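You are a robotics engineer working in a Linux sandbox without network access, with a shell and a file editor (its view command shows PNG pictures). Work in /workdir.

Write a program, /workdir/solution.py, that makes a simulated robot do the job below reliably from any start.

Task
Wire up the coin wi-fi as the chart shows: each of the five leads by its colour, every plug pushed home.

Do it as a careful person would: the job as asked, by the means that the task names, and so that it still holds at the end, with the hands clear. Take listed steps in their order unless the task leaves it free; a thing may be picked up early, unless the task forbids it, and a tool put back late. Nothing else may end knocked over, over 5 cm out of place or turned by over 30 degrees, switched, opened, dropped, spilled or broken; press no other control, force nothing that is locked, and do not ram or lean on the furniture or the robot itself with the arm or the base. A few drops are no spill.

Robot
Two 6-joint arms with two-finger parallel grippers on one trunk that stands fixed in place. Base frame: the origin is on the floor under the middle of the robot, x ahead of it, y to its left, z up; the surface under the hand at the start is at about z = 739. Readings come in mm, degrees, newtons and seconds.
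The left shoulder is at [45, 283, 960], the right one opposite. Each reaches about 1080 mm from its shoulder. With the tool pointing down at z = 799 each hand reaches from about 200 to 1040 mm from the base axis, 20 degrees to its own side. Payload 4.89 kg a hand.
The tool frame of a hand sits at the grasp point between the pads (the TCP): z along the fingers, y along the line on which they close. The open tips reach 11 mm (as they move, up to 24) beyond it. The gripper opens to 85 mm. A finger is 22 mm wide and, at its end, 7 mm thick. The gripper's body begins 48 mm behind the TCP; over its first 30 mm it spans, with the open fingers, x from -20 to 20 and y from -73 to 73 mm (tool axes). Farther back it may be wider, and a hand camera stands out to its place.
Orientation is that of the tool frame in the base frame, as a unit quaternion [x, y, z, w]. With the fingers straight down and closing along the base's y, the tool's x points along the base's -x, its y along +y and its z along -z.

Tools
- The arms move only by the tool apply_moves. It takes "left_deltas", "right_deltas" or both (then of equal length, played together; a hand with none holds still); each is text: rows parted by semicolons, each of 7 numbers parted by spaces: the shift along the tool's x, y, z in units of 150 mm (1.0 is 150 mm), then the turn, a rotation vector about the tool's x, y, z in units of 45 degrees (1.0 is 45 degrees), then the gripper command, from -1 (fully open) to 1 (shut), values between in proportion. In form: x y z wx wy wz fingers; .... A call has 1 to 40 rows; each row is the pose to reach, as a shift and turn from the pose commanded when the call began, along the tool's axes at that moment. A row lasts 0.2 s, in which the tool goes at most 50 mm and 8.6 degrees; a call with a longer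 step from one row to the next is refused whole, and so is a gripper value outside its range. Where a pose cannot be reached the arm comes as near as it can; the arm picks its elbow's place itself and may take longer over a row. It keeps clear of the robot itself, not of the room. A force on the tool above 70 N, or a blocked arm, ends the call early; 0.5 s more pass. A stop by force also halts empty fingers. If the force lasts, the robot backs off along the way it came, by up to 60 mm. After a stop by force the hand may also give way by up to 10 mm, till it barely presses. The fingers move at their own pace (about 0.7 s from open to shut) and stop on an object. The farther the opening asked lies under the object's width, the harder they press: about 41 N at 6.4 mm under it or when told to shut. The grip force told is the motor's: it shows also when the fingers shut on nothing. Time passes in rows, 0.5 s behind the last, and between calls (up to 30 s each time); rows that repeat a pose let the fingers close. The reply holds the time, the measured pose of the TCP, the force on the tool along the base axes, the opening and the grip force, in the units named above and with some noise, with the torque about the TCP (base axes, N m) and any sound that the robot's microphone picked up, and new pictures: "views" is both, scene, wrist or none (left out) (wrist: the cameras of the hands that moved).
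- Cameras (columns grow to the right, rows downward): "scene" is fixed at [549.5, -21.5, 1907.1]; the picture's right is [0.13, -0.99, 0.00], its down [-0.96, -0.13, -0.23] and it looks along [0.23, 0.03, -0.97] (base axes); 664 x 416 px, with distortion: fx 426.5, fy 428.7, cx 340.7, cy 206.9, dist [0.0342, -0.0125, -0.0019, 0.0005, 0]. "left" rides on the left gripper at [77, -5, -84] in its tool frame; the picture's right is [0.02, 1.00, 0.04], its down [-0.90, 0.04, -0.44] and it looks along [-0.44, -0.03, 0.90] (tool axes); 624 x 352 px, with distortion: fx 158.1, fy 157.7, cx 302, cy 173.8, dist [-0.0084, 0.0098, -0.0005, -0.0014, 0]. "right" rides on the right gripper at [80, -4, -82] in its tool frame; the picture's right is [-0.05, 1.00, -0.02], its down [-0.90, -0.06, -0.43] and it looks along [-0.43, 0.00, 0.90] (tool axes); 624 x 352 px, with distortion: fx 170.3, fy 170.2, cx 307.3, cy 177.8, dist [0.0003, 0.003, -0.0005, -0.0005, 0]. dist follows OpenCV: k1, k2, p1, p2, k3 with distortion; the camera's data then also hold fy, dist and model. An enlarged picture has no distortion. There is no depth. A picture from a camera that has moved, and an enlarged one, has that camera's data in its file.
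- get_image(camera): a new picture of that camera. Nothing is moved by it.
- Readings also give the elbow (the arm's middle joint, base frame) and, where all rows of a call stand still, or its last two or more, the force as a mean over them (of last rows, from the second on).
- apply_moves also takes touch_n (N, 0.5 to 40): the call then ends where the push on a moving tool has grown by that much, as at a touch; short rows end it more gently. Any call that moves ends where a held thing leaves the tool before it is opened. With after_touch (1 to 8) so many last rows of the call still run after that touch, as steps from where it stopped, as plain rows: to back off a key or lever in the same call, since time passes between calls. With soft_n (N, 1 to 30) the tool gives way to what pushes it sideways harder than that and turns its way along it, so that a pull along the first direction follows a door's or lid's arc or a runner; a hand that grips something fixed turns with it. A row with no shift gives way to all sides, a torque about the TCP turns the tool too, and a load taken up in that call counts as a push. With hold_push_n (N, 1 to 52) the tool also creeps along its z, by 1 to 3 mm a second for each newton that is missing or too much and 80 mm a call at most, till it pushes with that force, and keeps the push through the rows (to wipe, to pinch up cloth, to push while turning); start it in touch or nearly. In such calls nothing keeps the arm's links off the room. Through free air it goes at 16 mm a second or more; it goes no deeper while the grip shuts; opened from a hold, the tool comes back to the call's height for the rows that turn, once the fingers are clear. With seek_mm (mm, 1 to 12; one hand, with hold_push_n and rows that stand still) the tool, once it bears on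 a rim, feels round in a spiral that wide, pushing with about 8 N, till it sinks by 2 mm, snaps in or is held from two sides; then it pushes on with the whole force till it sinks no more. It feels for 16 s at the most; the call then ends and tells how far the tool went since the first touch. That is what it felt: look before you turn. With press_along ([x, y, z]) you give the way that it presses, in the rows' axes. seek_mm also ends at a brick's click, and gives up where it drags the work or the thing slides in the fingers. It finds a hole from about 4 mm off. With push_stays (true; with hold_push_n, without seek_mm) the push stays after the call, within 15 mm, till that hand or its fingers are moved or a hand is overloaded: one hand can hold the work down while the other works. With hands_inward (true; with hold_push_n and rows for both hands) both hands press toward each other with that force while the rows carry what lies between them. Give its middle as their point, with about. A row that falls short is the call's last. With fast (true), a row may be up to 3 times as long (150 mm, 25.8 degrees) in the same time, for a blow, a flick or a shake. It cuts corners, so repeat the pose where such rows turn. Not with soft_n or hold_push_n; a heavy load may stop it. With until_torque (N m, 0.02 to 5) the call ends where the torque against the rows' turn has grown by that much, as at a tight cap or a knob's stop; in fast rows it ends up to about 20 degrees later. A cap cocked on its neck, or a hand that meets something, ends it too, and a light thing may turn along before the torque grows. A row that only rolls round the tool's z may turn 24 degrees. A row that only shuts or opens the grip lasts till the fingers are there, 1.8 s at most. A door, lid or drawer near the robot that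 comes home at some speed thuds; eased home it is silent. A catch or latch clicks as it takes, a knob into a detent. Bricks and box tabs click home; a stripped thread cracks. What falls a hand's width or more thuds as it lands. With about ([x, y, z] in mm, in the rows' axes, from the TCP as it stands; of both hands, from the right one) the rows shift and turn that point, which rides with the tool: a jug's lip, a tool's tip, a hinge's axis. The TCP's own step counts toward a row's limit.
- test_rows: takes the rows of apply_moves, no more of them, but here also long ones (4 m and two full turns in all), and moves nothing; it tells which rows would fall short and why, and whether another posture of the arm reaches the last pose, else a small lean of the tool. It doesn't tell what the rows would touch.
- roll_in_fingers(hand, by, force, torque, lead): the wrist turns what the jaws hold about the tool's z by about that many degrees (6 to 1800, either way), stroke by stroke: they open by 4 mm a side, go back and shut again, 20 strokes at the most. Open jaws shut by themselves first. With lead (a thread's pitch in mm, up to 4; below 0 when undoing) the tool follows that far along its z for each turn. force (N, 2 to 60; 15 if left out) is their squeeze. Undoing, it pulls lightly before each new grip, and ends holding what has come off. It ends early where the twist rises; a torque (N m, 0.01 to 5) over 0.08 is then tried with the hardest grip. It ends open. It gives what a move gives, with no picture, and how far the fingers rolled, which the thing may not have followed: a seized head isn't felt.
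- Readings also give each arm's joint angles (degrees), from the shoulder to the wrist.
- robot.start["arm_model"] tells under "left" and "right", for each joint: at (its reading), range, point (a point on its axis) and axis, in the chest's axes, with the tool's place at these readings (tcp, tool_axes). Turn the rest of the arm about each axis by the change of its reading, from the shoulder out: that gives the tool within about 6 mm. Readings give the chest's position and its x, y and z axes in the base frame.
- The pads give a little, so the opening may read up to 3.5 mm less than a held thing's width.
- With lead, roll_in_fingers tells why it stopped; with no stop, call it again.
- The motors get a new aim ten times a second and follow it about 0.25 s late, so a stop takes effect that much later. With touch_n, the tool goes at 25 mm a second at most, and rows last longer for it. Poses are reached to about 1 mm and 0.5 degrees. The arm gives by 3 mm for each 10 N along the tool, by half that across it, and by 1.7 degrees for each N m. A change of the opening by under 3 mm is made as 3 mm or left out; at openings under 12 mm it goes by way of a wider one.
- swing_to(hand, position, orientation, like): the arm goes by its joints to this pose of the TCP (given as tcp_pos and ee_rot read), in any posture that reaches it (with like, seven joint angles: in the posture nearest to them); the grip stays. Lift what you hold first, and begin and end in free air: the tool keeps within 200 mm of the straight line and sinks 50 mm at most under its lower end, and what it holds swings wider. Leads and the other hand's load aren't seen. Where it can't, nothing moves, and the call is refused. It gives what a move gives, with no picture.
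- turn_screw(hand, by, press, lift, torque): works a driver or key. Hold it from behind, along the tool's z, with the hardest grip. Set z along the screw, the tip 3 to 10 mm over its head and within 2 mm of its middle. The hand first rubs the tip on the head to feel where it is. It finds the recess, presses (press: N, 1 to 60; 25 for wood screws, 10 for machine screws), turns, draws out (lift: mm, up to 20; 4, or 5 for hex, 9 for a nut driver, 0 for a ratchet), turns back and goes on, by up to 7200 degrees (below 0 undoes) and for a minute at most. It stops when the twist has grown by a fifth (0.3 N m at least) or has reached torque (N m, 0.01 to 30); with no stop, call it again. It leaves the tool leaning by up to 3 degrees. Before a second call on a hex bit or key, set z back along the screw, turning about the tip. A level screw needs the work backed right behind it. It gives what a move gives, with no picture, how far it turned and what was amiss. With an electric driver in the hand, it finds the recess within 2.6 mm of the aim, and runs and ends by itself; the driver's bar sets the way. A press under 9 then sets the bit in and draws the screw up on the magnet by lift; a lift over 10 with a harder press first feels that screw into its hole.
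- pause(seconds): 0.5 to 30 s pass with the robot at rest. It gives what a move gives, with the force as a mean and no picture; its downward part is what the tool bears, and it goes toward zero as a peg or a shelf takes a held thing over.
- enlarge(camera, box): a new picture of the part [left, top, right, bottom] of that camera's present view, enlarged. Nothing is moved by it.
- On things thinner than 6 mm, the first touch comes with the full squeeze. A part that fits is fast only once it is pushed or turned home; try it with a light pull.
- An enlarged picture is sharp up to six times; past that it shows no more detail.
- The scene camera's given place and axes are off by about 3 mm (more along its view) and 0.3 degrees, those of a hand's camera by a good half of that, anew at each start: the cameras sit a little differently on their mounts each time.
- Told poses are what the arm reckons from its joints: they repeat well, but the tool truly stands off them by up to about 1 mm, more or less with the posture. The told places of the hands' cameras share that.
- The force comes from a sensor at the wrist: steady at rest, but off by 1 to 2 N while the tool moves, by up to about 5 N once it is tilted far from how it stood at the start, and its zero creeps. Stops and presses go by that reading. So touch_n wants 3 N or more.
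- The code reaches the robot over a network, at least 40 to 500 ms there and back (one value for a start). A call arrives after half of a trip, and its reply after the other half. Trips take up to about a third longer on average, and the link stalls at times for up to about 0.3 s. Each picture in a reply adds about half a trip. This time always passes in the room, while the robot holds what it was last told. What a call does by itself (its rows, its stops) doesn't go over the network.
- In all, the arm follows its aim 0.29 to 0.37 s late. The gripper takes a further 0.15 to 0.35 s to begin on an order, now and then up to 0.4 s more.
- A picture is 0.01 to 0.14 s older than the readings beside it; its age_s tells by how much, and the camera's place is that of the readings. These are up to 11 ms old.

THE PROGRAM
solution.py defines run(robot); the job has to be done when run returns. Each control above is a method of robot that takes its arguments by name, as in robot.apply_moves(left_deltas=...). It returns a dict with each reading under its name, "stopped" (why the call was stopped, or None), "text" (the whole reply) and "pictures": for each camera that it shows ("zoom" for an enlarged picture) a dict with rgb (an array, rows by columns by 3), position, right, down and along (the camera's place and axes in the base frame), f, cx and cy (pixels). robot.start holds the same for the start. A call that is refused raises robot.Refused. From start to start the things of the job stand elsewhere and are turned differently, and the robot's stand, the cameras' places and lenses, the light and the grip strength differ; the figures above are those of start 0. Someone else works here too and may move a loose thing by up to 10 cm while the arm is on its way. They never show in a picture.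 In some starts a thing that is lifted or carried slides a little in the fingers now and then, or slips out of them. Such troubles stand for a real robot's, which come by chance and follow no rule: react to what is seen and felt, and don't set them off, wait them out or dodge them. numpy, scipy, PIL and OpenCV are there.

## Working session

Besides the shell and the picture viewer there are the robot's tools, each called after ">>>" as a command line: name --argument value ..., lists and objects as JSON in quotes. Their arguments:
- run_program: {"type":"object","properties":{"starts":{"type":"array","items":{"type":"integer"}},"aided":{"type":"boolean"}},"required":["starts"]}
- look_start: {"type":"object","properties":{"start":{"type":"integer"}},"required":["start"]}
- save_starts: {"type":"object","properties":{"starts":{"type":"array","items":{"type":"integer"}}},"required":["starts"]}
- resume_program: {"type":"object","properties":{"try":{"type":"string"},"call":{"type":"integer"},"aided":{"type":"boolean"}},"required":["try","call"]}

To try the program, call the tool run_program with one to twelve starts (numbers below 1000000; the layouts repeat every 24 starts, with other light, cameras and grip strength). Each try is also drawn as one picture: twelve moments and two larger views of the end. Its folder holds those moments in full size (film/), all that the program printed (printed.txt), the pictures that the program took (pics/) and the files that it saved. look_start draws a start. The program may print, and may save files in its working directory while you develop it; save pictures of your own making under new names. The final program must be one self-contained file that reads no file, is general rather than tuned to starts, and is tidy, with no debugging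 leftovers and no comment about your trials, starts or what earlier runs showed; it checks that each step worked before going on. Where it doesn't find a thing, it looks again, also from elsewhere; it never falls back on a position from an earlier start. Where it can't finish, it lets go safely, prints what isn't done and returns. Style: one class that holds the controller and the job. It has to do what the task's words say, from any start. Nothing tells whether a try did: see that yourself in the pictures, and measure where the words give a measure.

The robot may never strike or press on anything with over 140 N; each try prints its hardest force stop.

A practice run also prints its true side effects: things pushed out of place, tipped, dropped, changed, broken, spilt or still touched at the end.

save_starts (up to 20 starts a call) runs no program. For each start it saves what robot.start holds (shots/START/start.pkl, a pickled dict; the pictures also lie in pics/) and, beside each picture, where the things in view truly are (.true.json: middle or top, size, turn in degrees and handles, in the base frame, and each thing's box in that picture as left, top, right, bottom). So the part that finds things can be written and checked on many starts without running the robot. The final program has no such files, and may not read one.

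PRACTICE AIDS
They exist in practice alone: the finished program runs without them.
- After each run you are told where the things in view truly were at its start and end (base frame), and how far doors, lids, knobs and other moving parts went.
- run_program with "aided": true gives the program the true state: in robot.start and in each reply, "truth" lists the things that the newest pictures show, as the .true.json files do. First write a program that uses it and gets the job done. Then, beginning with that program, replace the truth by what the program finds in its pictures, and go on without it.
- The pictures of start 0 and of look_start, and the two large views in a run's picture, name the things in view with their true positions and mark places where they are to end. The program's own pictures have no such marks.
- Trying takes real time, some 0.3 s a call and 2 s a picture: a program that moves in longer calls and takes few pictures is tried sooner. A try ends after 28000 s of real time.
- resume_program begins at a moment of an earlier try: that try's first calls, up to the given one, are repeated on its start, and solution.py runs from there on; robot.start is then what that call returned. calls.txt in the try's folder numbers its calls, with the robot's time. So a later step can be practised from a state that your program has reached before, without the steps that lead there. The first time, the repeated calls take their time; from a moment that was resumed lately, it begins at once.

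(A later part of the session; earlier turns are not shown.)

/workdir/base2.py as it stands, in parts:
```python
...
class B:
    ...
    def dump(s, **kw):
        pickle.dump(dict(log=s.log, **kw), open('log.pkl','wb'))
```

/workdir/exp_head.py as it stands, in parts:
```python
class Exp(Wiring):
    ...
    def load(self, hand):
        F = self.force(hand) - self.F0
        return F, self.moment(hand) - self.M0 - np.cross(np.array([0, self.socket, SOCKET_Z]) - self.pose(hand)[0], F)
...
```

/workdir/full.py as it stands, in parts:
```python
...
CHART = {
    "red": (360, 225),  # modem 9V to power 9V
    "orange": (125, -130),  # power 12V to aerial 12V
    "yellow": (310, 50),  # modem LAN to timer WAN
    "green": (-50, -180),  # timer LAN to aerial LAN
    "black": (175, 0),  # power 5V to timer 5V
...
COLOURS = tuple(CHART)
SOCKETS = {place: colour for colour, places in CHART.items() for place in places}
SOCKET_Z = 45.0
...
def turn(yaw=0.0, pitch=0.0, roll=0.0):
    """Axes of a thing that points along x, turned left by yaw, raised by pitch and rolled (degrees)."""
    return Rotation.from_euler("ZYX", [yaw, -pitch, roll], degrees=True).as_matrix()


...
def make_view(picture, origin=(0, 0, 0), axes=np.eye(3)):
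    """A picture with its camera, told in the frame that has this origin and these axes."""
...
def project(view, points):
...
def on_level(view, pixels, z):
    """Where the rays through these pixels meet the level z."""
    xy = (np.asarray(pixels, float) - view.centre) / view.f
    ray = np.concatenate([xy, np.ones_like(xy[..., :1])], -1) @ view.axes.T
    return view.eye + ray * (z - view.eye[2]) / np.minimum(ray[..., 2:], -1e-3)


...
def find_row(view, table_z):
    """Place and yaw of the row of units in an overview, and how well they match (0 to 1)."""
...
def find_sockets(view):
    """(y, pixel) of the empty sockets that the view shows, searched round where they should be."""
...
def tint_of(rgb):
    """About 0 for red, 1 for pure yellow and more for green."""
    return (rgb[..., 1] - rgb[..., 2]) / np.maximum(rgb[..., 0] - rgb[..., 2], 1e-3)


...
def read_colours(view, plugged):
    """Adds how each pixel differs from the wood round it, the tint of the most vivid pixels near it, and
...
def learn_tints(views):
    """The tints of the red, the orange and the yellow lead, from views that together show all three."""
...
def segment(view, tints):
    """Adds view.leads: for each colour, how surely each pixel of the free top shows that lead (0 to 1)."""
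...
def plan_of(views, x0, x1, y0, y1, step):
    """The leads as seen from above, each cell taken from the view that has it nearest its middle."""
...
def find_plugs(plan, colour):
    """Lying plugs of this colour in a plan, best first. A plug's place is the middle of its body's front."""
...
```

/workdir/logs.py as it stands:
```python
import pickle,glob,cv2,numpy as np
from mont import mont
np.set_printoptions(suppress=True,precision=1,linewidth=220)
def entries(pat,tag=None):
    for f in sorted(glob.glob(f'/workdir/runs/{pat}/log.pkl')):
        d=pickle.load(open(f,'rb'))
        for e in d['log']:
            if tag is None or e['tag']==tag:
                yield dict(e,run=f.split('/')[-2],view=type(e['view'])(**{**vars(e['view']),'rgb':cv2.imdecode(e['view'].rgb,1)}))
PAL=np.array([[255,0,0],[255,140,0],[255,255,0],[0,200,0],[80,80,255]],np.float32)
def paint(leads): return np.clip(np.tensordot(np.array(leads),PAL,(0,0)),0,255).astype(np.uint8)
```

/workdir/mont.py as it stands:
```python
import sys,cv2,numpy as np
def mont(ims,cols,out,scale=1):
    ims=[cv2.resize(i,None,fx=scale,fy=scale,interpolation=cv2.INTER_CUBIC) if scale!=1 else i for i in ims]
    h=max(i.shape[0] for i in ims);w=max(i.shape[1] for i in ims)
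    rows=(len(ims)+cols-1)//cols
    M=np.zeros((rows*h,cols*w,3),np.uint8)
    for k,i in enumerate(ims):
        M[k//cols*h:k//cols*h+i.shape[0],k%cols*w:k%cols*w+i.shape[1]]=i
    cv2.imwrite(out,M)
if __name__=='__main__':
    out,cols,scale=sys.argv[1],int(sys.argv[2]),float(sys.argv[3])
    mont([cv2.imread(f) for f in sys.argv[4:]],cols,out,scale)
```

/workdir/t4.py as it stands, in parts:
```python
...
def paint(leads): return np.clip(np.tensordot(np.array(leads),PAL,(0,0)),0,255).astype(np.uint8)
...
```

```bash
cd /workdir && nproc && free -g | head -2 && df -h /workdir | tail -1 && cat > replay.py <<'EOF'
import json,glob,os,cv2,numpy as np,pickle
from full import *
from mont import mont
from logs import paint
np.set_printoptions(suppress=True,precision=1,linewidth=220)
def pic(f):
    d=json.load(open(f[:-4]+'.json'))
    d={k:(np.array(v) if isinstance(v,list) else v) for k,v in d.items()}
    d['rgb']=cv2.imread(f)[...,::-1].copy()
    return d
def files(run):
    return sorted(glob.glob(f'/workdir/runs/{run}/pics/*_zoom.png'),key=lambda f:int(os.path.basename(f).split('_')[0]))
def num(f): return int(os.path.basename(f).split('_')[0])
def frame(run):
    c=f'/tmp/frame_{run}.pkl'
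    if os.path.exists(c): return pickle.load(open(c,'rb'))
    pose,s=find_row(make_view(pic(f'/workdir/runs/{run}/pics/003_scene.png')),740.)
    o,A=np.r_[pose[:2],740.],turn(pose[2])
    marks=[]
    for f in files(run)[:6]:
        v=make_view(pic(f),o,A); marks+=[(v,*m) for m in find_sockets(v)]
    fit=least_squares(lambda x:np.concatenate([project(v,x[:3]+turn(x[3])@[0,y,45])-p for v,y,p in marks]),np.zeros(4),loss='soft_l1')
    r=o+A@fit.x[:3],turn(pose[2]+fit.x[3])
    pickle.dump(r,open(c,'wb'))
    return r
def view(run,n):
    o,A=frame(run)
    v=make_view(pic(f'/workdir/runs/{run}/pics/{n:03d}_zoom.png'),o,A)
    return v
def kind(v):
    z=v.eye[2]
    return 'scene' if z>800 else 'held' if z<210 else 'close' if z<345 and v.f[0]<600 else 'top'
if __name__=='__main__':
    import sys
    run=sys.argv[1]
    o,A=frame(run);print(o,np.degrees(np.arctan2(A[1,0],A[0,0])))
    s=''
    for f in files(run)[6:]:
        v=view(run,num(f));k=kind(v)
        c=on_level(v,[312,176],6. if k!='held' else 72.)
        s+= f' {num(f)}{k[0]}' if k in('top','scene') else f' {num(f)}{k[0].upper()}({c[0]:.0f},{c[1]:.0f})'
    print(s)
EOF
for r in 2021 2024 2025; do python replay.py 030_start$r; done
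```

```text
2
               total        used        free      shared  buff/cache   available
Mem:               3           0           3           0           0           3
/dev/vda        252G  6.5G   75G   8% /
[ 834.2 -270.2  741.1] -8.750354613936473
 26t 28t 32t 36C(-173,89) 48H(-105,174) 68t 71t 75t 79C(-121,123) 90H(-104,149) 108t 111t 114t 117C(-162,243) 127H(-103,199) 146t 149t 152t 154C(-165,20) 171t 173t 176t 180C(-168,-179) 197t 199t 202t 205C(-232,-188) 216H(-102,-51) 232t 234t 237t 240C(-132,-188) 250H(-101,-181) 267t 269t 273t 275C(-212,382) 285H(-105,359) 301t 304t 306t 308C(-124,15) 318H(-101,-131) 341t 343t 346t 349C(-143,-12) 367t 369t 372t 375C(-118,-11) 390t 392t 395t 398C(-123,-0) 414t 416t 419t 423C(-143,102) 433t 435t 438t 442C(-143,99) 457t 459t 463t 466C(-202,112) 475H(-102,-1) 492t 494t 497t 500C(-190,262) 510H(-105,224) 531t 533t 536t 538t 542t 544t 546s 547s 548s 549s 550s 551s 552s 553s 555t 557t 559t 562t 565C(-161,-74) 584t 586t 589t 591t 594t 596t 598s 599s 600s 601s 602s 603s 604s 605s 607t 609t 611t 615t 618C(-223,-156) 620t 622t 624t 627t 630C(-223,-156) 632t 634t 637t 639t 642t 644t 646s 647s 649s 650s 651s 652s 653s 654s 656t 658t 660t 663t 666C(-204,-64) 668t 670t 672t 675t 678C(-203,-64) 694t 696t 699t 701t 704t 706t 708s 709s 710s 711s 712s 713s 714s 715s 717t 719t 721t 724t 728C(-134,-60) 730t 732t 734t 737t 740C(-212,-65) 755t 757t 760t 762t 766t 768t 770s 771s 772s 773s 774s 775s 776s 777s 779t 781t 783t 786t 789C(-235,-50) 799t 801t 803t 806t 810C(-233,-41) 822t 824t 827t 829t 832t 834t 836s 837s 838s 839s 840s 841s 842s 843s 845t 847t 849t 852t 856C(-219,-172) 858t 860t 862t 865t 868C(-155,-150)
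[ 834.1 -293.   736.9] -11.790193208250708
 27t 29t 33t 37C(-123,-68) 50H(-101,-130) 71t 73t 78t 82C(-190,116) 93H(-101,174) 111t 114t 118t 121C(-102,-16) 132H(-101,124) 149t 152t 155t 157C(-128,359) 168H(-106,201) 191H(-106,201) 221t 225t 227t 230C(-217,311) 240H(-106,200) 263H(-106,200) 292s 293s 294s 295s 297C(-169,322) 307H(-105,200) 329H(-106,200) 358s 359s 360s 361s 363C(-217,323) 372H(-106,201) 394H(-106,201) 424t 427t 429t 431t 433C(-208,-213) 443H(-101,-180) 459t 461t 465t 467C(-164,312) 482t 486t 488t 491C(-234,306) 506t 510t 512t 515C(-104,382) 524H(-105,226) 545H(-106,226) 564t 567t 569t 572C(-284,299) 581H(-106,201) 604H(-105,200) 632s 633s 634s 635s 637C(-192,308) 646H(-105,200) 668H(-106,200) 696s 697s 698s 699s 701C(-192,353) 710H(-106,201) 732H(-106,201) 760t 763t 765t 767t 770C(-221,298) 779H(-106,201) 801H(-106,200) 828t 832t 834t 836t 838C(-175,-133) 847H(-101,-51) 863t 865t 868t 871C(-137,41) 887t 889t 892t 895C(-223,53) 904H(-101,-0) 921t 923t 926t 928C(-177,325) 943t 946t 948t 951C(-198,279) 960H(-105,201) 982H(-105,201) 1009t 1013t 1015t 1018C(-187,325) 1033t 1036t 1038t 1041C(-199,279) 1050H(-105,201) 1072H(-105,200) 1100t 1103t 1105t 1108C(-188,324) 1124t 1127t 1129t 1131C(-133,170) 1140H(-101,150) 1157t 1159t 1162t 1164C(-170,216) 1181t 1184t 1186t 1189C(-140,401) 1198H(-106,361) 1219H(-106,361) 1238t 1241t 1243t 1246C(-194,350) 1255H(-106,361) 1275H(-106,361) 1294s 1295s 1296s 1297s 1299C(-163,384) 1308H(-105,361) 1328H(-106,361) 1336s 1337s 1338s 1339s 1341C(-130,204) 1350H(-101,225) 1366t 1368t 1371t 1373C(-236,310) 1382H(-106,361) 1403H(-105,360) 1421t 1424t 1426t 1429C(-190,334) 1439H(-106,361) 1459H(-106,360) 1477s 1478s 1479s 1480s 1482C(-161,358) 1491H(-106,360) 1510H(-105,361) 1529s 1530s 1531s 1532s 1534C(-224,178) 1543H(-105,201) 1564H(-105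,201) 1592t 1595t 1597t 1599t 1602C(-165,245) 1611H(-106,201) 1632t 1635t 1637t 1640C(-189,322) 1655t 1658t 1660t 1664C(-245,308) 1673H(-106,361) 1694H(-106,360) 1712t 1715t 1717t 1720C(-194,360) 1735t 1738t 1740t 1743C(-249,332) 1759t 1762t 1764t 1767C(-277,309) 1776H(-106,360) 1797H(-106,361) 1815t 1818t 1820t 1823C(-206,357) 1839t 1842t 1844t 1847C(-265,334) 1862t 1865t 1867t 1870C(-274,307) 1879H(-105,360) 1900H(-106,361) 1918t 1921t 1923t 1927C(-195,358) 1942t 1945t 1947t 1950C(-255,342) 1965t 1968t 1970t 1973C(-276,315) 1988t 1991t 1993t 1996C(-273,287) 2011t 2014t 2016t 2020C(-278,271) 2029H(-106,360) 2049H(-106,360) 2057t 2060t 2062t 2065C(-259,332) 2074H(-106,360) 2094H(-106,361) 2102s 2103s 2104s 2105s 2107C(-236,354) 2116H(-106,361) 2137H(-106,361) 2145s 2146s 2147s 2148s 2150C(-271,337) 2165t 2168t 2170t 2173C(-270,333) 2188t 2191t 2193t 2196C(-273,326) 2212t 2215t 2217t 2220C(-218,322) 2237t 2240t 2242t 2245C(-159,406) 2254H(-106,361) 2272H(-106,361) 2280s 2281s 2282s 2283s 2285C(-245,367) 2294H(-106,361) 2313H(-106,360) 2321s 2322s 2323s 2324s 2326C(-272,376) 2339t 2342t 2344t 2346t 2349C(-240,408) 2361t 2364t 2366t 2368t 2371C(-189,444) 2383t 2386t 2388t 2391C(-172,431) 2403t 2406t 2408t 2411C(-115,470)Traceback (most recent call last):
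  File "/workdir/replay.py", line 36, in <module>
    o,A=frame(run);print(o,np.degrees(np.arctan2(A[1,0],A[0,0])))
        ~~~~~^^^^^
  File "/workdir/replay.py", line 17, in frame
    pose,s=find_row(make_view(pic(f'/workdir/runs/{run}/pics/003_scene.png')),740.)
                              ~~~^^^^^^^^^^^^^^^^^^^^^^^^^^^^^^^^^^^^^^^^^^^
  File "/workdir/replay.py", line 7, in pic
    d=json.load(open(f[:-4]+'.json'))
                ~~~~^^^^^^^^^^^^^^^^
FileNotFoundError: [Errno 2] No such file or directory: '/workdir/runs/030_start2025/pics/003_scene.json'
```

```bash
cd /workdir && sed -i "s#pic(f'/workdir/runs/{run}/pics/003_scene.png')#pic(sorted(glob.glob(f'/workdir/runs/{run}/pics/00?_scene.png'))[1])#" replay.py && python replay.py 030_start2025; cat > t30.py <<'EOF'
from replay import *
import sys
run=sys.argv[1];o,A=frame(run);ims=[]
for f in files(run)[:6]:
    v=view(run,num(f));im=v.rgb[...,::-1].copy()
    print(num(f),v.eye,[(y,(p-project(v,[0,y,45])).round(1).tolist()) for y,p in find_sockets(v)])
    for y,p in find_sockets(v): cv2.circle(im,tuple(p.round().astype(int)),2,(0,0,255),-1)
    ims.append(im)
mont(ims,2,'v/a.png')
EOF
python t30.py 030_start2024
```

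```text
[877.6 -87.7 749.2] -10.095840228615643
 27t 31t 34t 36C(-171,219) 49H(-103,226) 70t 73t 77t 81C(-219,332) 92H(-103,360) 110t 113t 116t 120C(-171,147) 131H(-103,201) 149t 151t 155t 158C(-70,200) 176t 178t 181t 185C(-136,191) 195H(-102,175) 212t 214t 218t 220C(-172,-121) 230H(-103,-51) 247t 251t 253t 256C(-118,-78) 266H(-103,-130) 282t 285t 288t 290C(-92,32) 306t 308t 311t 315C(-154,-5) 324H(-103,125) 340t 342t 345t 348C(-178,-199) 357H(-103,-181) 374t 377t 379t 381C(-129,115) 391t 393t 396t 399C(-130,115) 409s 410s 411s 412s 414C(-121,124) 431t 433t 436t 438C(-203,96) 454t 457t 459t 463C(-166,136) 478t 481t 484t 487C(-165,135) 502t 506t 508t 511C(-159,136) 526t 530t 532t 534C(-139,173) 549t 551t 554t 558C(-158,174) 573t 575t 578t 582C(-169,178) 598t 600t 603t 605C(-191,135) 621t 624t 626t 628C(-204,157) 645t 647t 650t 652C(-147,66) 661H(-104,-0) 676t 679t 681t 684C(-268,219) 686t 689t 691t 694C(-267,220) 707s 708s 709s 710s 712C(-240,171) 721H(-103,151) 742s 743s 744s 745s 747C(-118,144) 756t 758t 761t 763t 765C(-121,153) 776t 778t 781t 783t 786C(-127,151) 796t 798t 801t 803C(-86,47) 816t 819t 821t 824C(-117,132) 834s 835s 836s 837s 839C(-118,129) 854t 858t 860t 863C(-119,123) 878t 881t 883t 886C(-117,122) 897t 900t 902t 905C(-118,121) 920t 923t 925t 927C(-112,122) 936H(-102,151) 953C(-16,299) 955C(-17,118) 958t
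5 [-200.3  351.1  184.1] [(360, [-6.1, -0.2]), (310, [-3.2, 0.4])]
8 [-201.4  190.9  185.6] [(225, [-7.2, 0.3]), (125, [-2.1, 1.0]), (310, [-12.6, -0.3]), (175, [-5.0, 0.9])]
10 [-202.9   16.2  185.4] [(125, [-12.0, -0.3]), (50, [-7.8, 0.3]), (-50, [-2.7, 0.9]), (0, [-4.9, 0.4])]
16 [-203.1 -138.5  184.6] [(-130, [-3.6, 0.4]), (-50, [-10.8, 1.1]), (-180, [0.6, -0.1])]
19 [-201.9   17.1  184.9] [(125, [-11.8, 0.2]), (50, [-5.5, 0.1]), (-50, [3.0, -0.8]), (0, [-1.2, -0.4])]
21 [-201.1  191.5  184.4] [(225, [-5.5, 0.1]), (125, [2.4, -0.2]), (310, [-12.9, 0.8]), (175, [-1.2, -0.4])]
```

View /workdir/v/a.png

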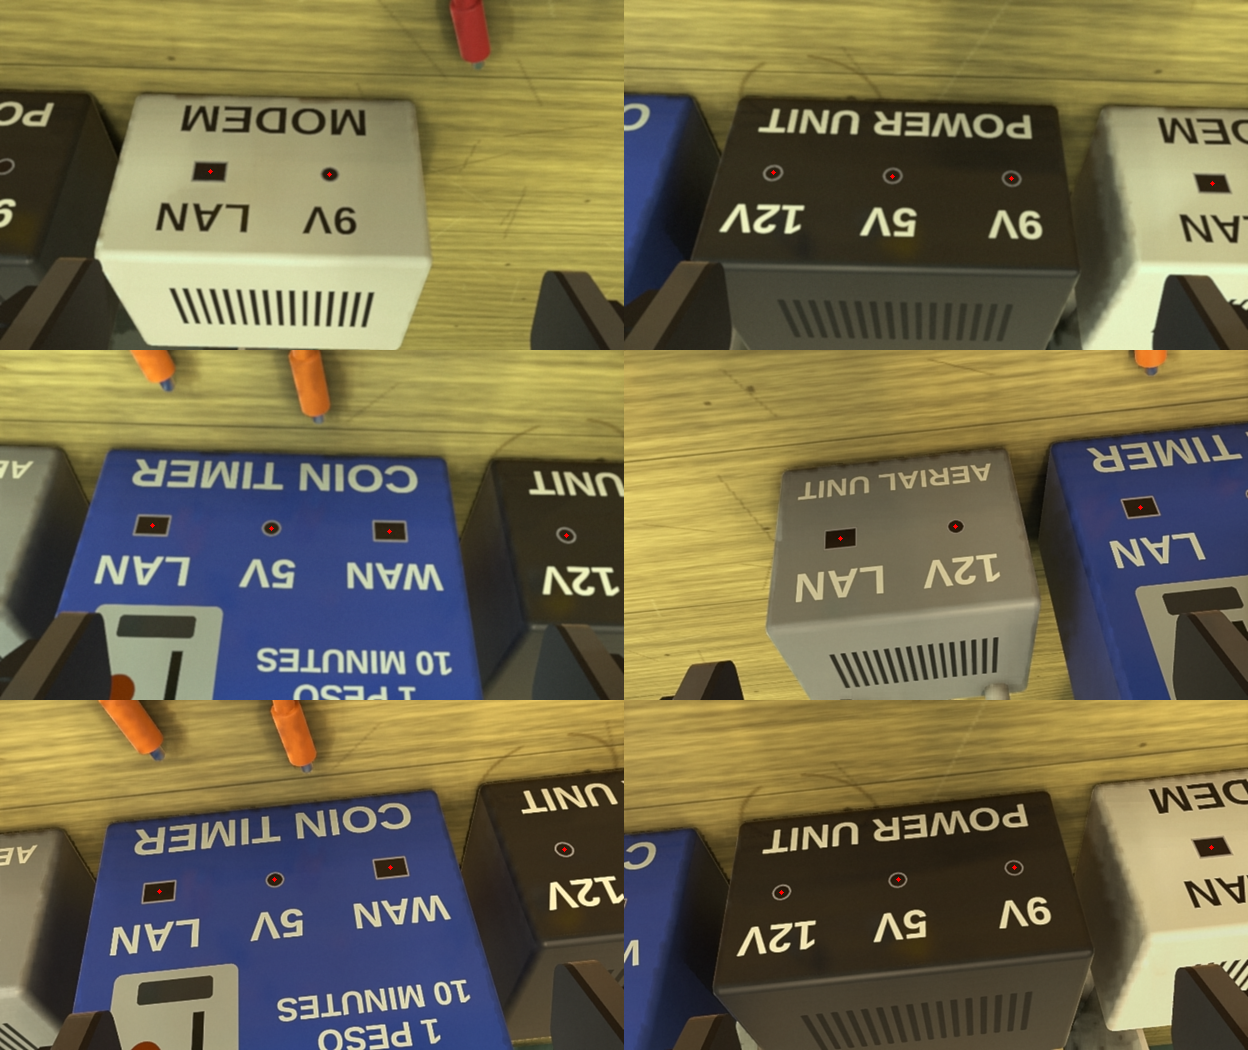

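```bash
cd /workdir && cat > t31.py <<'EOF'
from replay import *
import sys
for d in sorted(sum([glob.glob(f'runs/{p}') for p in sys.argv[1:]],[])):
    run=os.path.basename(d)
    pose,s=find_row(make_view(pic(sorted(glob.glob(f'/workdir/runs/{run}/pics/00?_scene.png'))[1])),740.)
    o,A=np.r_[pose[:2],740.],turn(pose[2])
    marks=[]
    for n,f in enumerate(files(run)[:6]):
        v=make_view(pic(f),o,A); marks+=[(n//3,v,*m) for m in find_sockets(v)]
    def misfit(fit):
        errors = [project(view, fit[3 * k:3 * k + 3] + turn(fit[6]) @ [0, y, SOCKET_Z]) - pixel for k, view, y, pixel in marks]
        return np.concatenate(errors + [0.05 * (fit[:3] - fit[3:6])])
    f1 = least_squares(misfit, np.zeros(7), loss="soft_l1")
    f2 = least_squares(misfit, f1.x, loss="cauchy")
    g = least_squares(misfit, np.zeros(7))
    g1 = least_squares(misfit, g.x, loss="soft_l1")
    g2 = least_squares(misfit, g1.x, loss="cauchy")
    print(run,len(marks),'old',f1.status,f1.nfev,f2.status,f2.nfev,f'max {abs(f2.fun).max():.1f} p75 {np.percentile(abs(f2.fun),75):.1f} | plain first',g.nfev,g1.nfev,g2.nfev,f'max {abs(g2.fun).max():.1f}',g2.x,'diff',f2.x-g2.x if abs(f2.x-g2.x).max()>0.1 else 0)
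EOF
python t31.py '030_*'
```

```text
030_start2016 0 old 1 1 1 1 max 0.0 p75 0.0 | plain first 1 1 1 max 0.0 [0. 0. 0. 0. 0. 0. 0.] diff 0
030_start2017 17 old 4 16 2 4 max 0.7 p75 0.4 | plain first 8 4 5 max 0.7 [ 7.5 -2.8  4.2  4.8 -3.6  4.9 -0.2] diff 0
030_start2018 17 old 2 17 2 3 max 0.6 p75 0.3 | plain first 9 3 3 max 0.6 [-11.7  -4.4  -5.3 -11.4  -1.8  -5.6   0.1] diff 0
030_start2019 19 old 2 11 2 6 max 4.0 p75 0.3 | plain first 7 5 6 max 4.0 [ 6.2  1.4 -6.2  6.   1.9 -3.3  0.4] diff 0
030_start2020 18 old 2 16 2 3 max 0.7 p75 0.3 | plain first 8 3 3 max 0.7 [ 3.   6.2 -7.8 -0.9  8.  -3.4 -0.3] diff 0
030_start2021 17 old 2 17 2 3 max 0.6 p75 0.2 | plain first 8 3 3 max 0.6 [-10.7  -0.9   5.9  -6.4  -1.3  -0.8   0.3] diff 0
030_start2022 18 old 2 11 2 4 max 1.3 p75 0.6 | plain first 7 4 4 max 1.3 [-6.2  1.4  3.8 -6.1  2.9  5.7  0.1] diff 0
030_start2023 18 old 2 11 2 5 max 0.6 p75 0.3 | plain first 6 3 6 max 0.6 [ 1.9 -0.8 -2.3  4.8  0.3 -2.5 -0. ] diff 0
030_start2024 8 old 2 18 2 5 max 1.0 p75 0.3 | plain first 9 4 5 max 1.0 [  0.3 -14.6   0.8   9.7 -15.7  -6.2   0.4] diff 0
030_start2025 18 old 2 15 2 5 max 1.3 p75 0.4 | plain first 8 4 5 max 1.3 [-5.9  7.2  9.4 -6.7  6.7  9.5  0.4] diff 0
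030_start2026 18 old 3 14 2 4 max 1.3 p75 0.4 | plain first 9 4 4 max 1.3 [ 5.9 -1.5  4.2  5.9 -3.   7.8  0.5] diff 0
030_start2027 20 old 2 17 2 5 max 1.5 p75 0.3 | plain first 8 4 5 max 1.5 [  7.3  -3.7 -11.9   9.8  -2.3  -7.9   0.2] diff 0
```

```bash
cd /workdir && cat > t32.py <<'EOF'
from replay import *
import sys
run=sys.argv[1]
first=[view(run,num(f)) for f in files(run)[6:9]]
def rows(v):
    return v
tints=learn_tints([read_colours(v,()) for v in first]);print('tints',tints)
plugged=set(SOCKETS)-set(map(int,sys.argv[2].split(','))) if sys.argv[2]!='none' else set()
ims=[]
for n in map(int,sys.argv[3:]):
    v=segment(read_colours(view(run,n),plugged),tints)
    plan=plan_of([v],-300,90,-480,640,1.5)
    print(n,'wood',np.median(v.rgb[v.top],0),v.wood.round(2).tolist(),'tint',round(float(tint_of(np.median(v.rgb[v.top],0))),2),[(c[0],p.place[:2].round().tolist(),float(p.yaw),round(float(p.score),2)) for c in COLOURS if any(s not in plugged for s in CHART[c]) for p in find_plugs(plan,c)])
    ims+=[v.rgb[...,::-1],(paint(v.leads)+(~v.top)[...,None]*50).astype(np.uint8)[...,::-1]]
mont(ims,2,'v/a.png')
EOF
python t32.py 030_start2021 125 531 565 678 789
```

```text
tints [0.  0.4 0.6]
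531 wood [243. 181. 124.] [0.28999999165534973, 0.5099999904632568] tint 0.48 []
565 wood [226. 166. 113.] [0.30000001192092896, 0.5199999809265137] tint 0.47 [('o', [-142.0, -151.0], -90.0, 0.85), ('o', [-30.0, -138.0], -45.0, 0.4), ('o', [-76.0, -86.0], 127.5, 0.25)]
678 wood [216. 158. 107.] [0.3100000023841858, 0.5299999713897705] tint 0.47 [('o', [-68.0, -112.0], -37.5, 0.42), ('o', [-203.0, -83.0], 112.5, 0.29), ('o', [-122.0, -71.0], 142.5, 0.28)]
789 wood [222. 162. 110.] [0.3100000023841858, 0.5299999713897705] tint 0.46 [('o', [-98.0, -91.0], -22.5, 0.33), ('o', [-184.0, -147.0], -67.5, 0.3), ('o', [-209.0, -102.0], -150.0, 0.29), ('o', [-176.0, -76.0], -180.0, 0.27)]
```

View /workdir/v/a.png

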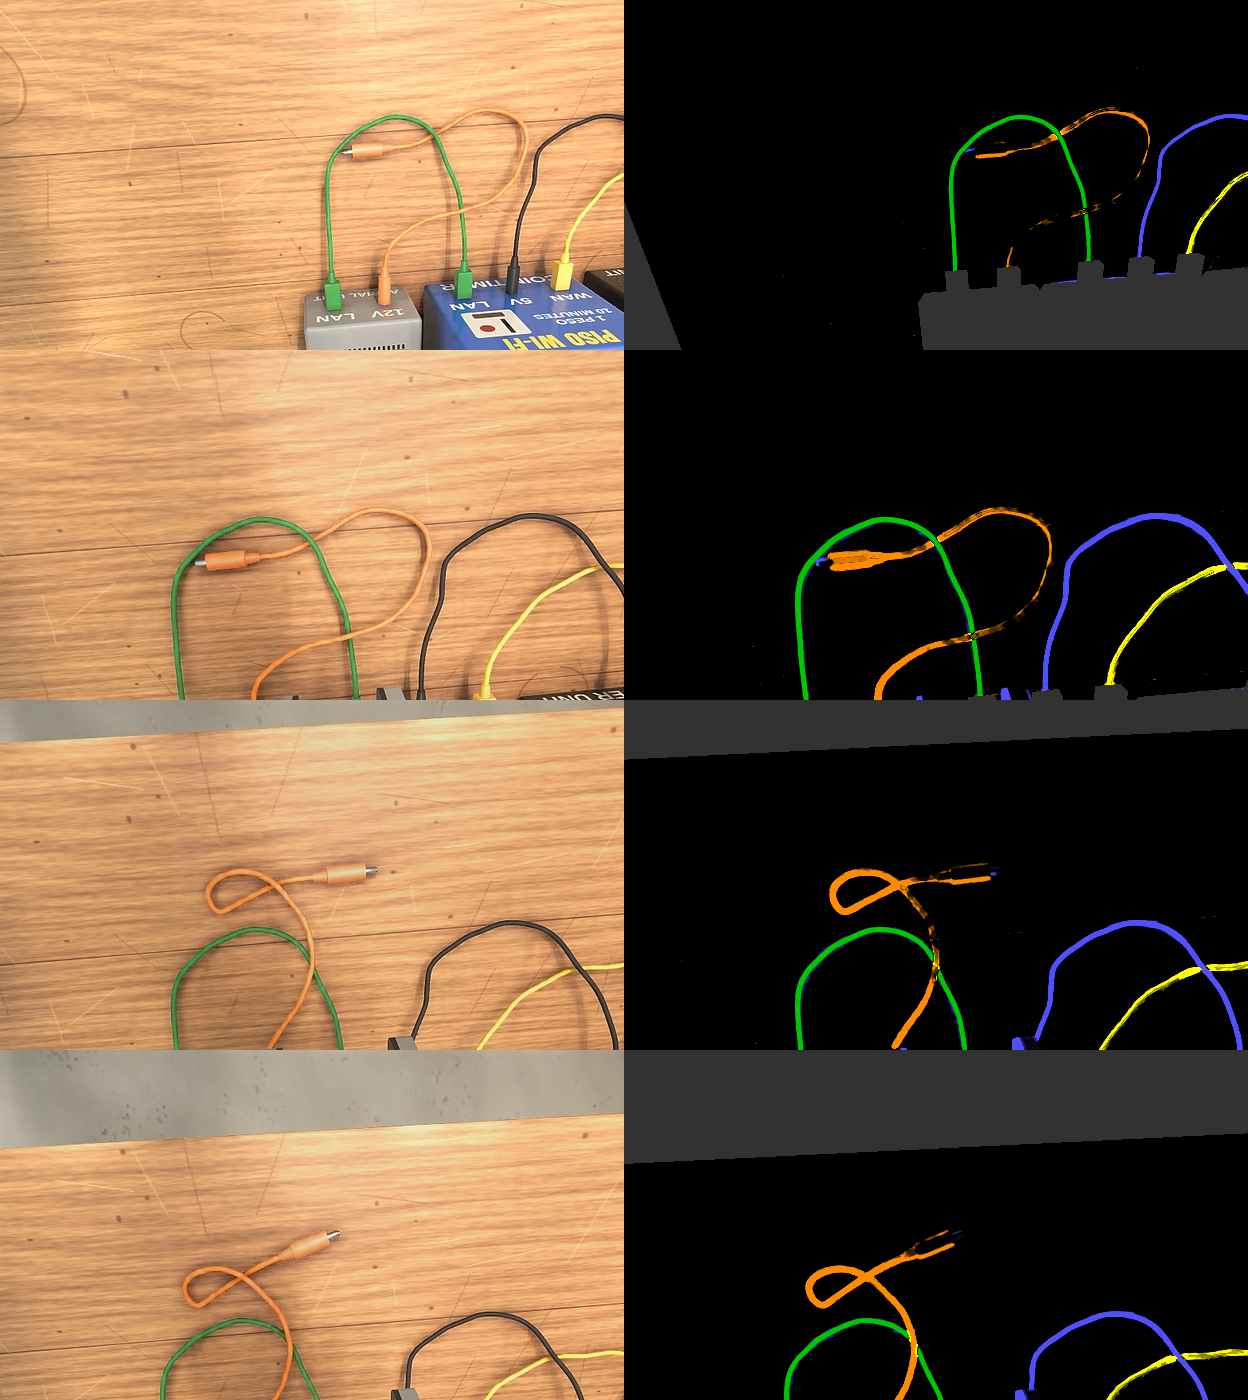

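```bash
cd /workdir && python t32.py 030_start2021 125 546 547 555 557 598 599 607 609 618 656 658 666 708 709 717 719 740 770 771 779 781 810 836 837 845 847 | cut -c1-4,70-; python t32.py 030_start2021 125 837 845 847 >/dev/null
```

```text
tint
546 tint 0.49 []
547 tint 0.48 []
555 int 0.48 []
557 int 0.48 [('o', [-141.0, -149.0], -90.0, 0.64), ('o', [-14.0, -139.0], -37.5, 0.38), ('o', [-142.0, -82.0], 90.0, 0.35), ('o', [-67.0, -76.0], 120.0, 0.3)]
598 tint 0.48 []
599 tint 0.48 []
607 int 0.48 []
609 int 0.48 [('o', [-194.0, -81.0], 67.5, 0.4), ('o', [-16.0, -139.0], -30.0, 0.38), ('o', [-184.0, -141.0], -75.0, 0.33)]
618 nt 0.49 []
656 int 0.48 []
658 int 0.48 [('o', [-194.0, -81.0], 67.5, 0.43), ('o', [-184.0, -141.0], -75.0, 0.34), ('o', [-18.0, -138.0], -30.0, 0.27), ('o', [-116.0, -72.0], 142.5, 0.27)]
666 [-68.0, -112.0], -37.5, 0.38), ('o', [-206.0, -75.0], 112.5, 0.27), ('o', [-181.0, -138.0], -67.5, 0.25)]
708 tint 0.49 []
709 tint 0.48 []
717 int 0.48 []
719 int 0.48 [('o', [-14.0, -136.0], -22.5, 0.4), ('o', [-199.0, -84.0], 75.0, 0.39), ('o', [-184.0, -136.0], -67.5, 0.31), ('o', [-119.0, -71.0], 142.5, 0.28)]
740 nt 0.46 [('o', [-76.0, -106.0], -37.5, 0.38), ('o', [-184.0, -136.0], -67.5, 0.3)]
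770 tint 0.48 []
771 tint 0.48 []
779 int 0.49 []
781 int 0.48 [('o', [-14.0, -137.0], -22.5, 0.42), ('o', [-213.0, -124.0], -127.5, 0.38), ('o', [-211.0, -80.0], 112.5, 0.33), ('o', [-184.0, -147.0], -67.5, 0.31)]
810 nt 0.46 [('o', [-96.0, -92.0], -22.5, 0.37), ('o', [-184.0, -148.0], -67.5, 0.31), ('o', [-209.0, -102.0], -150.0, 0.3), ('o', [-176.0, -76.0], -180.0, 0.28)]
836 tint 0.48 []
837 tint 0.48 []
845 int 0.48 []
847 int 0.48 [('o', [-216.0, -127.0], -127.5, 0.4), ('o', [-14.0, -137.0], -22.5, 0.4), ('o', [-212.0, -80.0], 112.5, 0.38), ('o', [-185.0, -148.0], -67.5, 0.32)]
```

View /workdir/v/a.png

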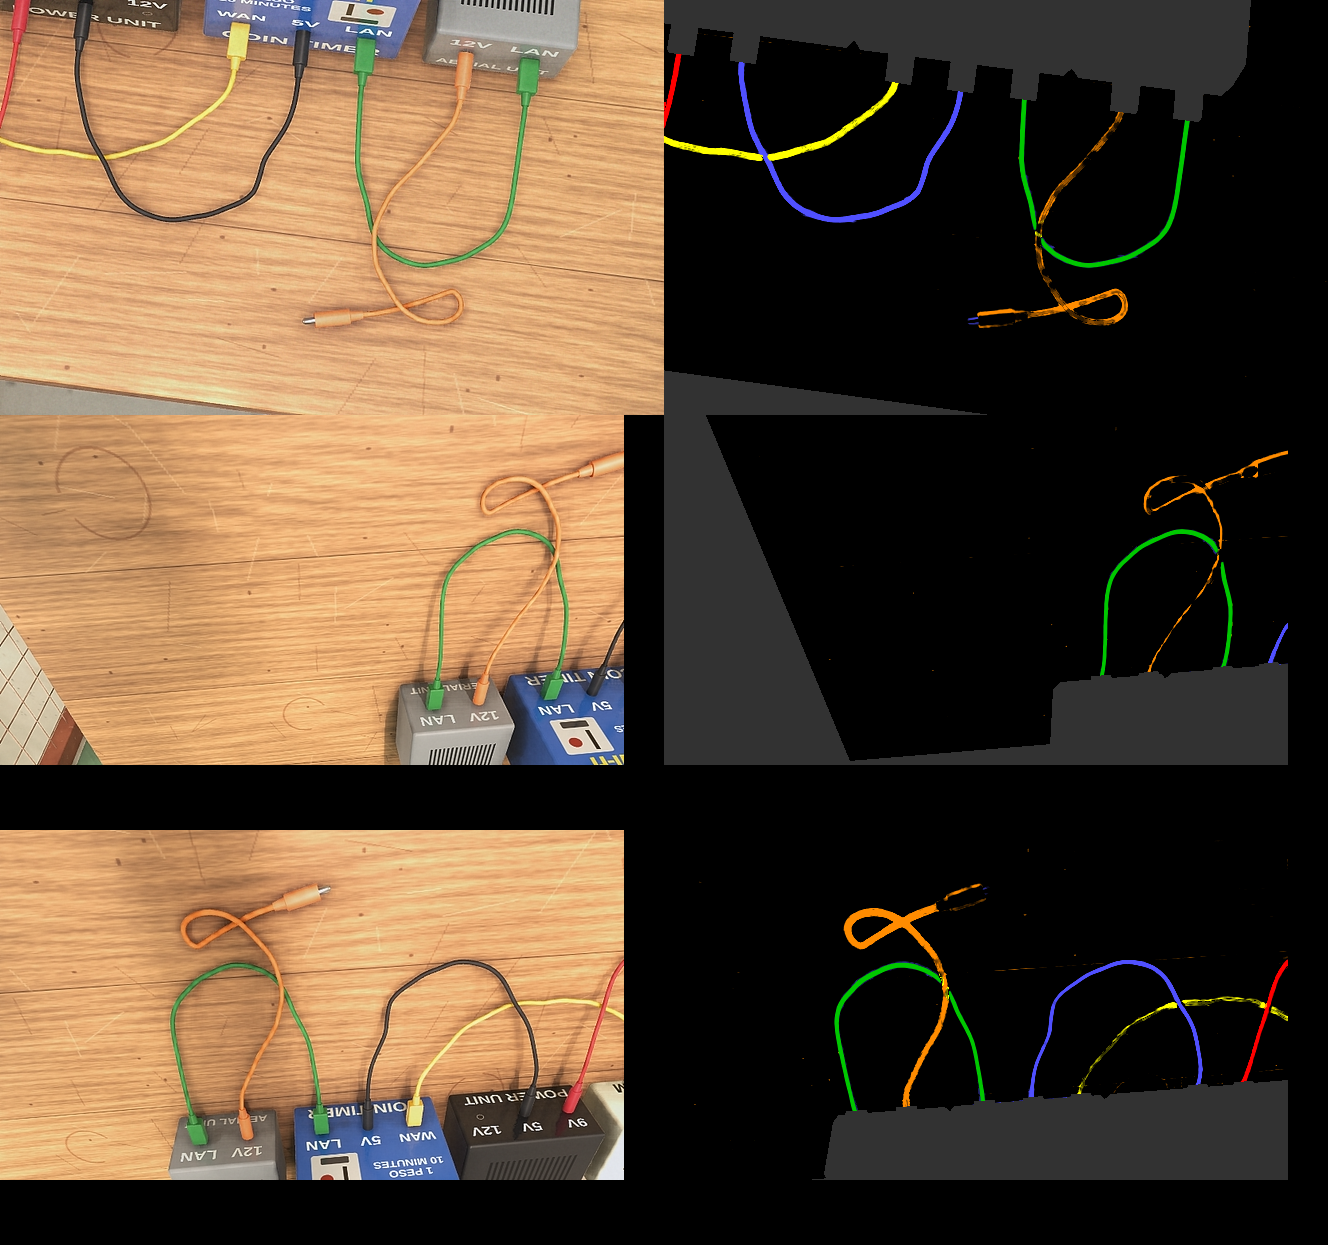

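```bash
cd /workdir && python t32.py 030_start2025 0,50 381 463 534 747
```

```text
tints [0.2 0.5 0.7]
381 wood [184. 139.  48.] [0.27000001072883606, 1.1200000047683716] tint 0.67 [('y', [-61.0, 76.0], -30.0, 0.92), ('y', [-29.0, 338.0], 22.5, 0.26), ('y', [-125.0, 120.0], -37.5, 0.26), ('b', [-87.0, 58.0], -60.0, 0.88), ('b', [-147.0, 138.0], 135.0, 0.42), ('b', [-25.0, 181.0], -15.0, 0.31), ('b', [-189.0, 206.0], -135.0, 0.28)]
463 wood [193. 151.  52.] [0.23999999463558197, 1.1100000143051147] tint 0.7 [('y', [-154.0, 228.0], 75.0, 0.97), ('y', [-220.0, 177.0], 142.5, 0.34), ('b', [-143.0, 215.0], 75.0, 0.94), ('b', [-182.0, 242.0], -180.0, 0.56), ('b', [-209.0, 172.0], 142.5, 0.48), ('b', [-198.0, 222.0], -150.0, 0.42)]
534 wood [217. 165.  58.] [0.27000001072883606, 1.1200000047683716] tint 0.67 [('y', [-133.0, 243.0], 82.5, 0.86), ('y', [-206.0, 220.0], 112.5, 0.34), ('b', [-120.0, 248.0], 82.5, 0.88), ('b', [-118.0, 238.0], -15.0, 0.54), ('b', [-195.0, 191.0], 165.0, 0.41), ('b', [-185.0, 244.0], -172.5, 0.4)]
747 wood [205. 160.  55.] [0.23999999463558197, 1.1200000047683716] tint 0.7 [('y', [-102.0, 76.0], -172.5, 0.81), ('y', [-31.0, 96.0], -90.0, 0.64), ('y', [-36.0, 173.0], 97.5, 0.43), ('b', [-23.0, 176.0], 60.0, 0.47), ('b', [-7.0, -24.0], 0.0, 0.46), ('b', [-49.0, 39.0], 75.0, 0.42), ('b', [-59.0, 101.0], -112.5, 0.33)]
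```

View /workdir/v/a.png

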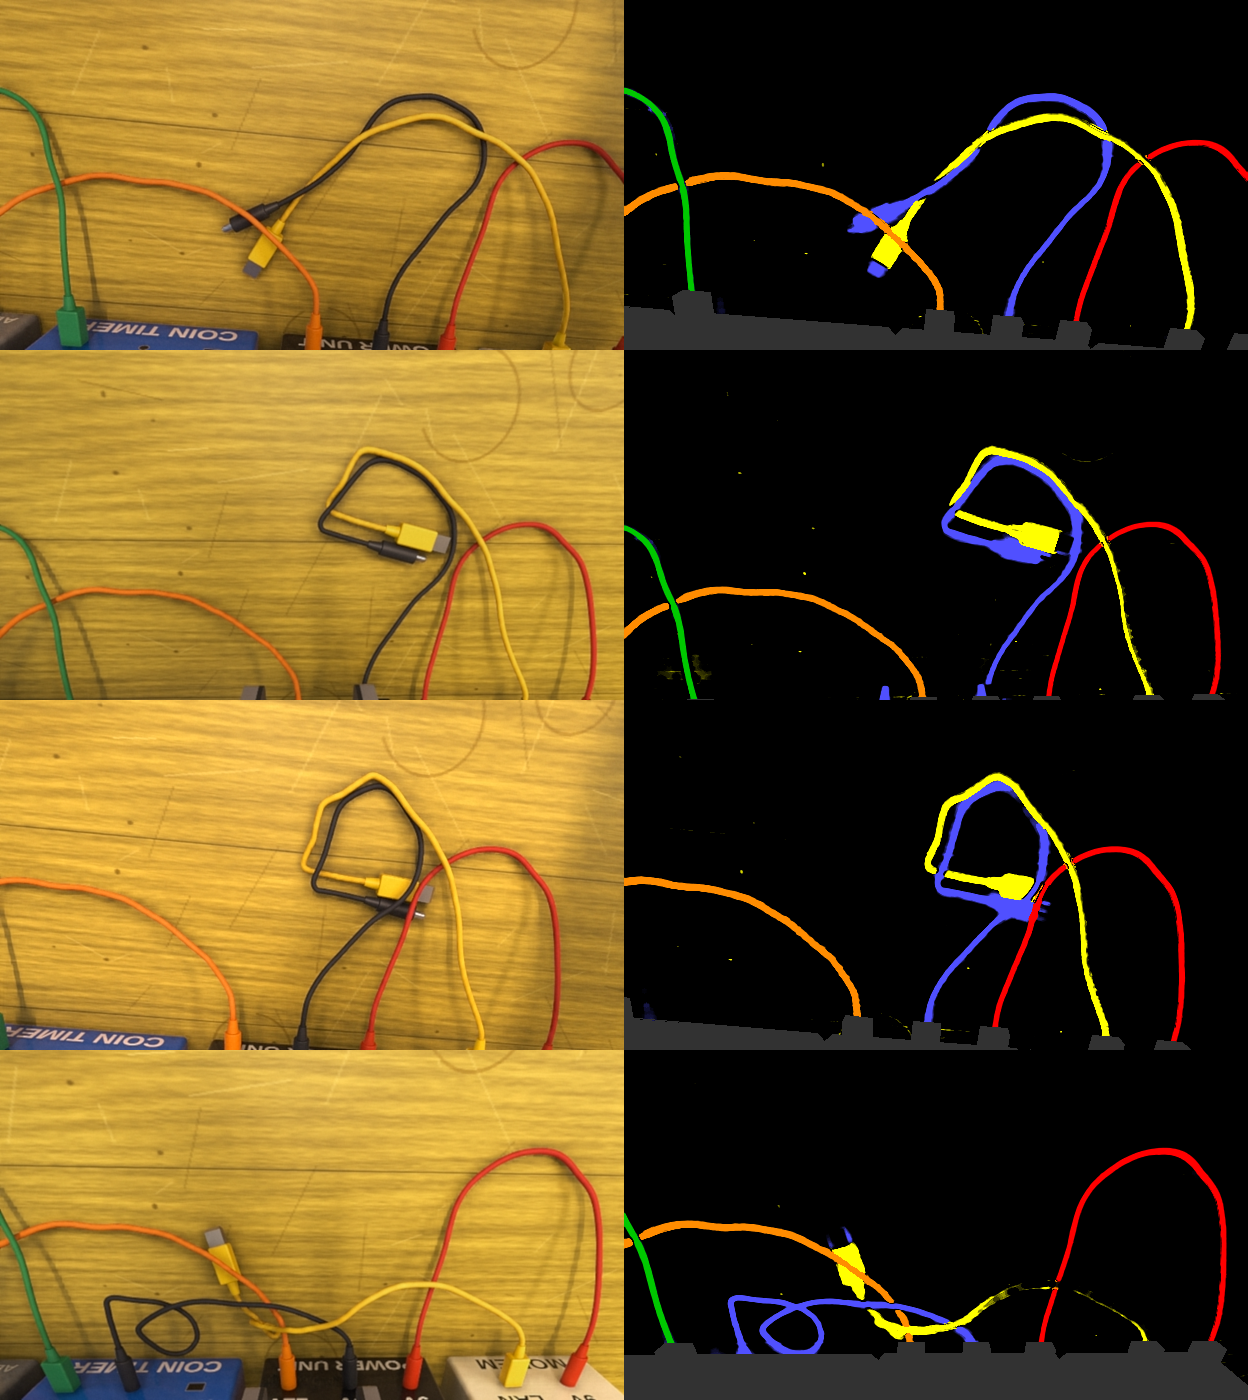

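```bash
cd /workdir && cat > t33.py <<'EOF'
from replay import *
run='030_start2021';ims=[]
for n,(cx,cy) in ((531,(365,152)),(678,(345,174)),(789,(310,195)),(837,(335,318)),(847,(300,65)),(845,(590,55))):
    v=read_colours(view(run,n),set(SOCKETS)-{125})
    rgb=cv2.GaussianBlur(v.rgb.astype(np.float32),(0,0),1.0)
    print(n,rgb[cy-12:cy+13:2,cx].round().astype(int).T)
    m=v.top&(v.vivid<0.15)
    X=np.c_[rgb[m][:,1],rgb[m][:,1]**2/255,np.ones(m.sum())]
    G=np.stack([rgb[...,1],rgb[...,1]**2/255,np.ones(rgb.shape[:2])],-1)
    c=np.linalg.lstsq(X,rgb[m][:,[0,2]],rcond=None)[0]
    res=rgb[...,[0,2]]-G@c
    sd=1.48*np.median(abs(res[m]),0);print(' sd',sd,'res',res[cy-4:cy+5:2,cx].T)
    y0,x0=max(cy-60,0),min(cx-130,v.rgb.shape[1]-220)
    cr=lambda a:a[y0:y0+120,x0:x0+220]
    g=lambda a:np.repeat(np.clip(a,0,255).astype(np.uint8)[...,None],3,2)
    ims+=[cr(v.rgb[...,::-1]),cr(g(res[...,0]/sd[0]*20+60)),cr(g(-res[...,1]/sd[1]*20+60))]
mont(ims,3,'v/a.png',2)
EOF
python t33.py
```

```text
531 [[216 219 243 250 253 251 248 244 221 193 181 214 243]
 [152 151 177 201 222 214 185 156 131 127 123 151 179]
 [112 104 115 140 170 161 124  92  78  89  87 108 126]]
 sd [3.3 3.3] res [[ -9.5  -8.3   4.   26.4  33.6]
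 [  4.3   4.6  -4.3 -13.  -10.1]]
678 [[183 199 223 227 228 231 229 227 225 218 195 182 198]
 [126 133 158 180 196 208 199 176 152 130 121 124 141]
 [ 93  90 101 124 148 166 153 122  93  74  78  88 100]]
 sd [4.2 2.8] res [[-14.7 -16.2 -14.6  -4.4  14.6]
 [  4.7   9.3   6.5  -2.  -10.3]]
789 [[198 210 229 234 234 236 235 232 232 226 200 184 186]
 [136 138 158 178 191 200 193 176 159 139 120 122 128]
 [ 99  91 100 120 138 150 141 118  97  80  74  86  93]]
 sd [4.3 2.7] res [[-11.  -13.8 -11.   -1.8  13.6]
 [  1.8   6.3   3.4  -4.  -10.4]]
837 [[187 166 190 220 225 229 227 225 224 215 181 182 193]
 [135 113 119 143 164 185 191 184 173 153 122 127 137]
 [ 99  81  76  86 107 134 143 132 115  99  85  95 102]]
 sd [2.2 2.3] res [[ 5.4 -5.6 -9.7 -7.8 -1.6]
 [-7.9  1.6  5.   0.7 -6.6]]
847 [[198 186 178 207 227 229 229 230 232 229 227 221 190]
 [137 126 113 129 155 174 186 196 198 183 164 146 121]
 [ 95  87  75  77  95 115 132 147 148 129 105  90  77]]
 sd [3.8 1.6] res [[ 11.7  -1.2  -8.5 -11.9 -10.7]
 [ -8.   -2.1   4.7  10.   10.4]]
845 [[192 172 177 202 232 239 243 235 215 169 198 209 218]
 [130 106  93 110 156 190 206 184 141  92 131 144 153]
 [ 90  71  53  59  98 136 158 130  90  52  91  99 104]]
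 sd [3.6 2.1] res [[ 16.8  -6.1 -12.5  -5.4  16.6]
 [ -6.    6.1  13.5   5.   -4. ]]
```

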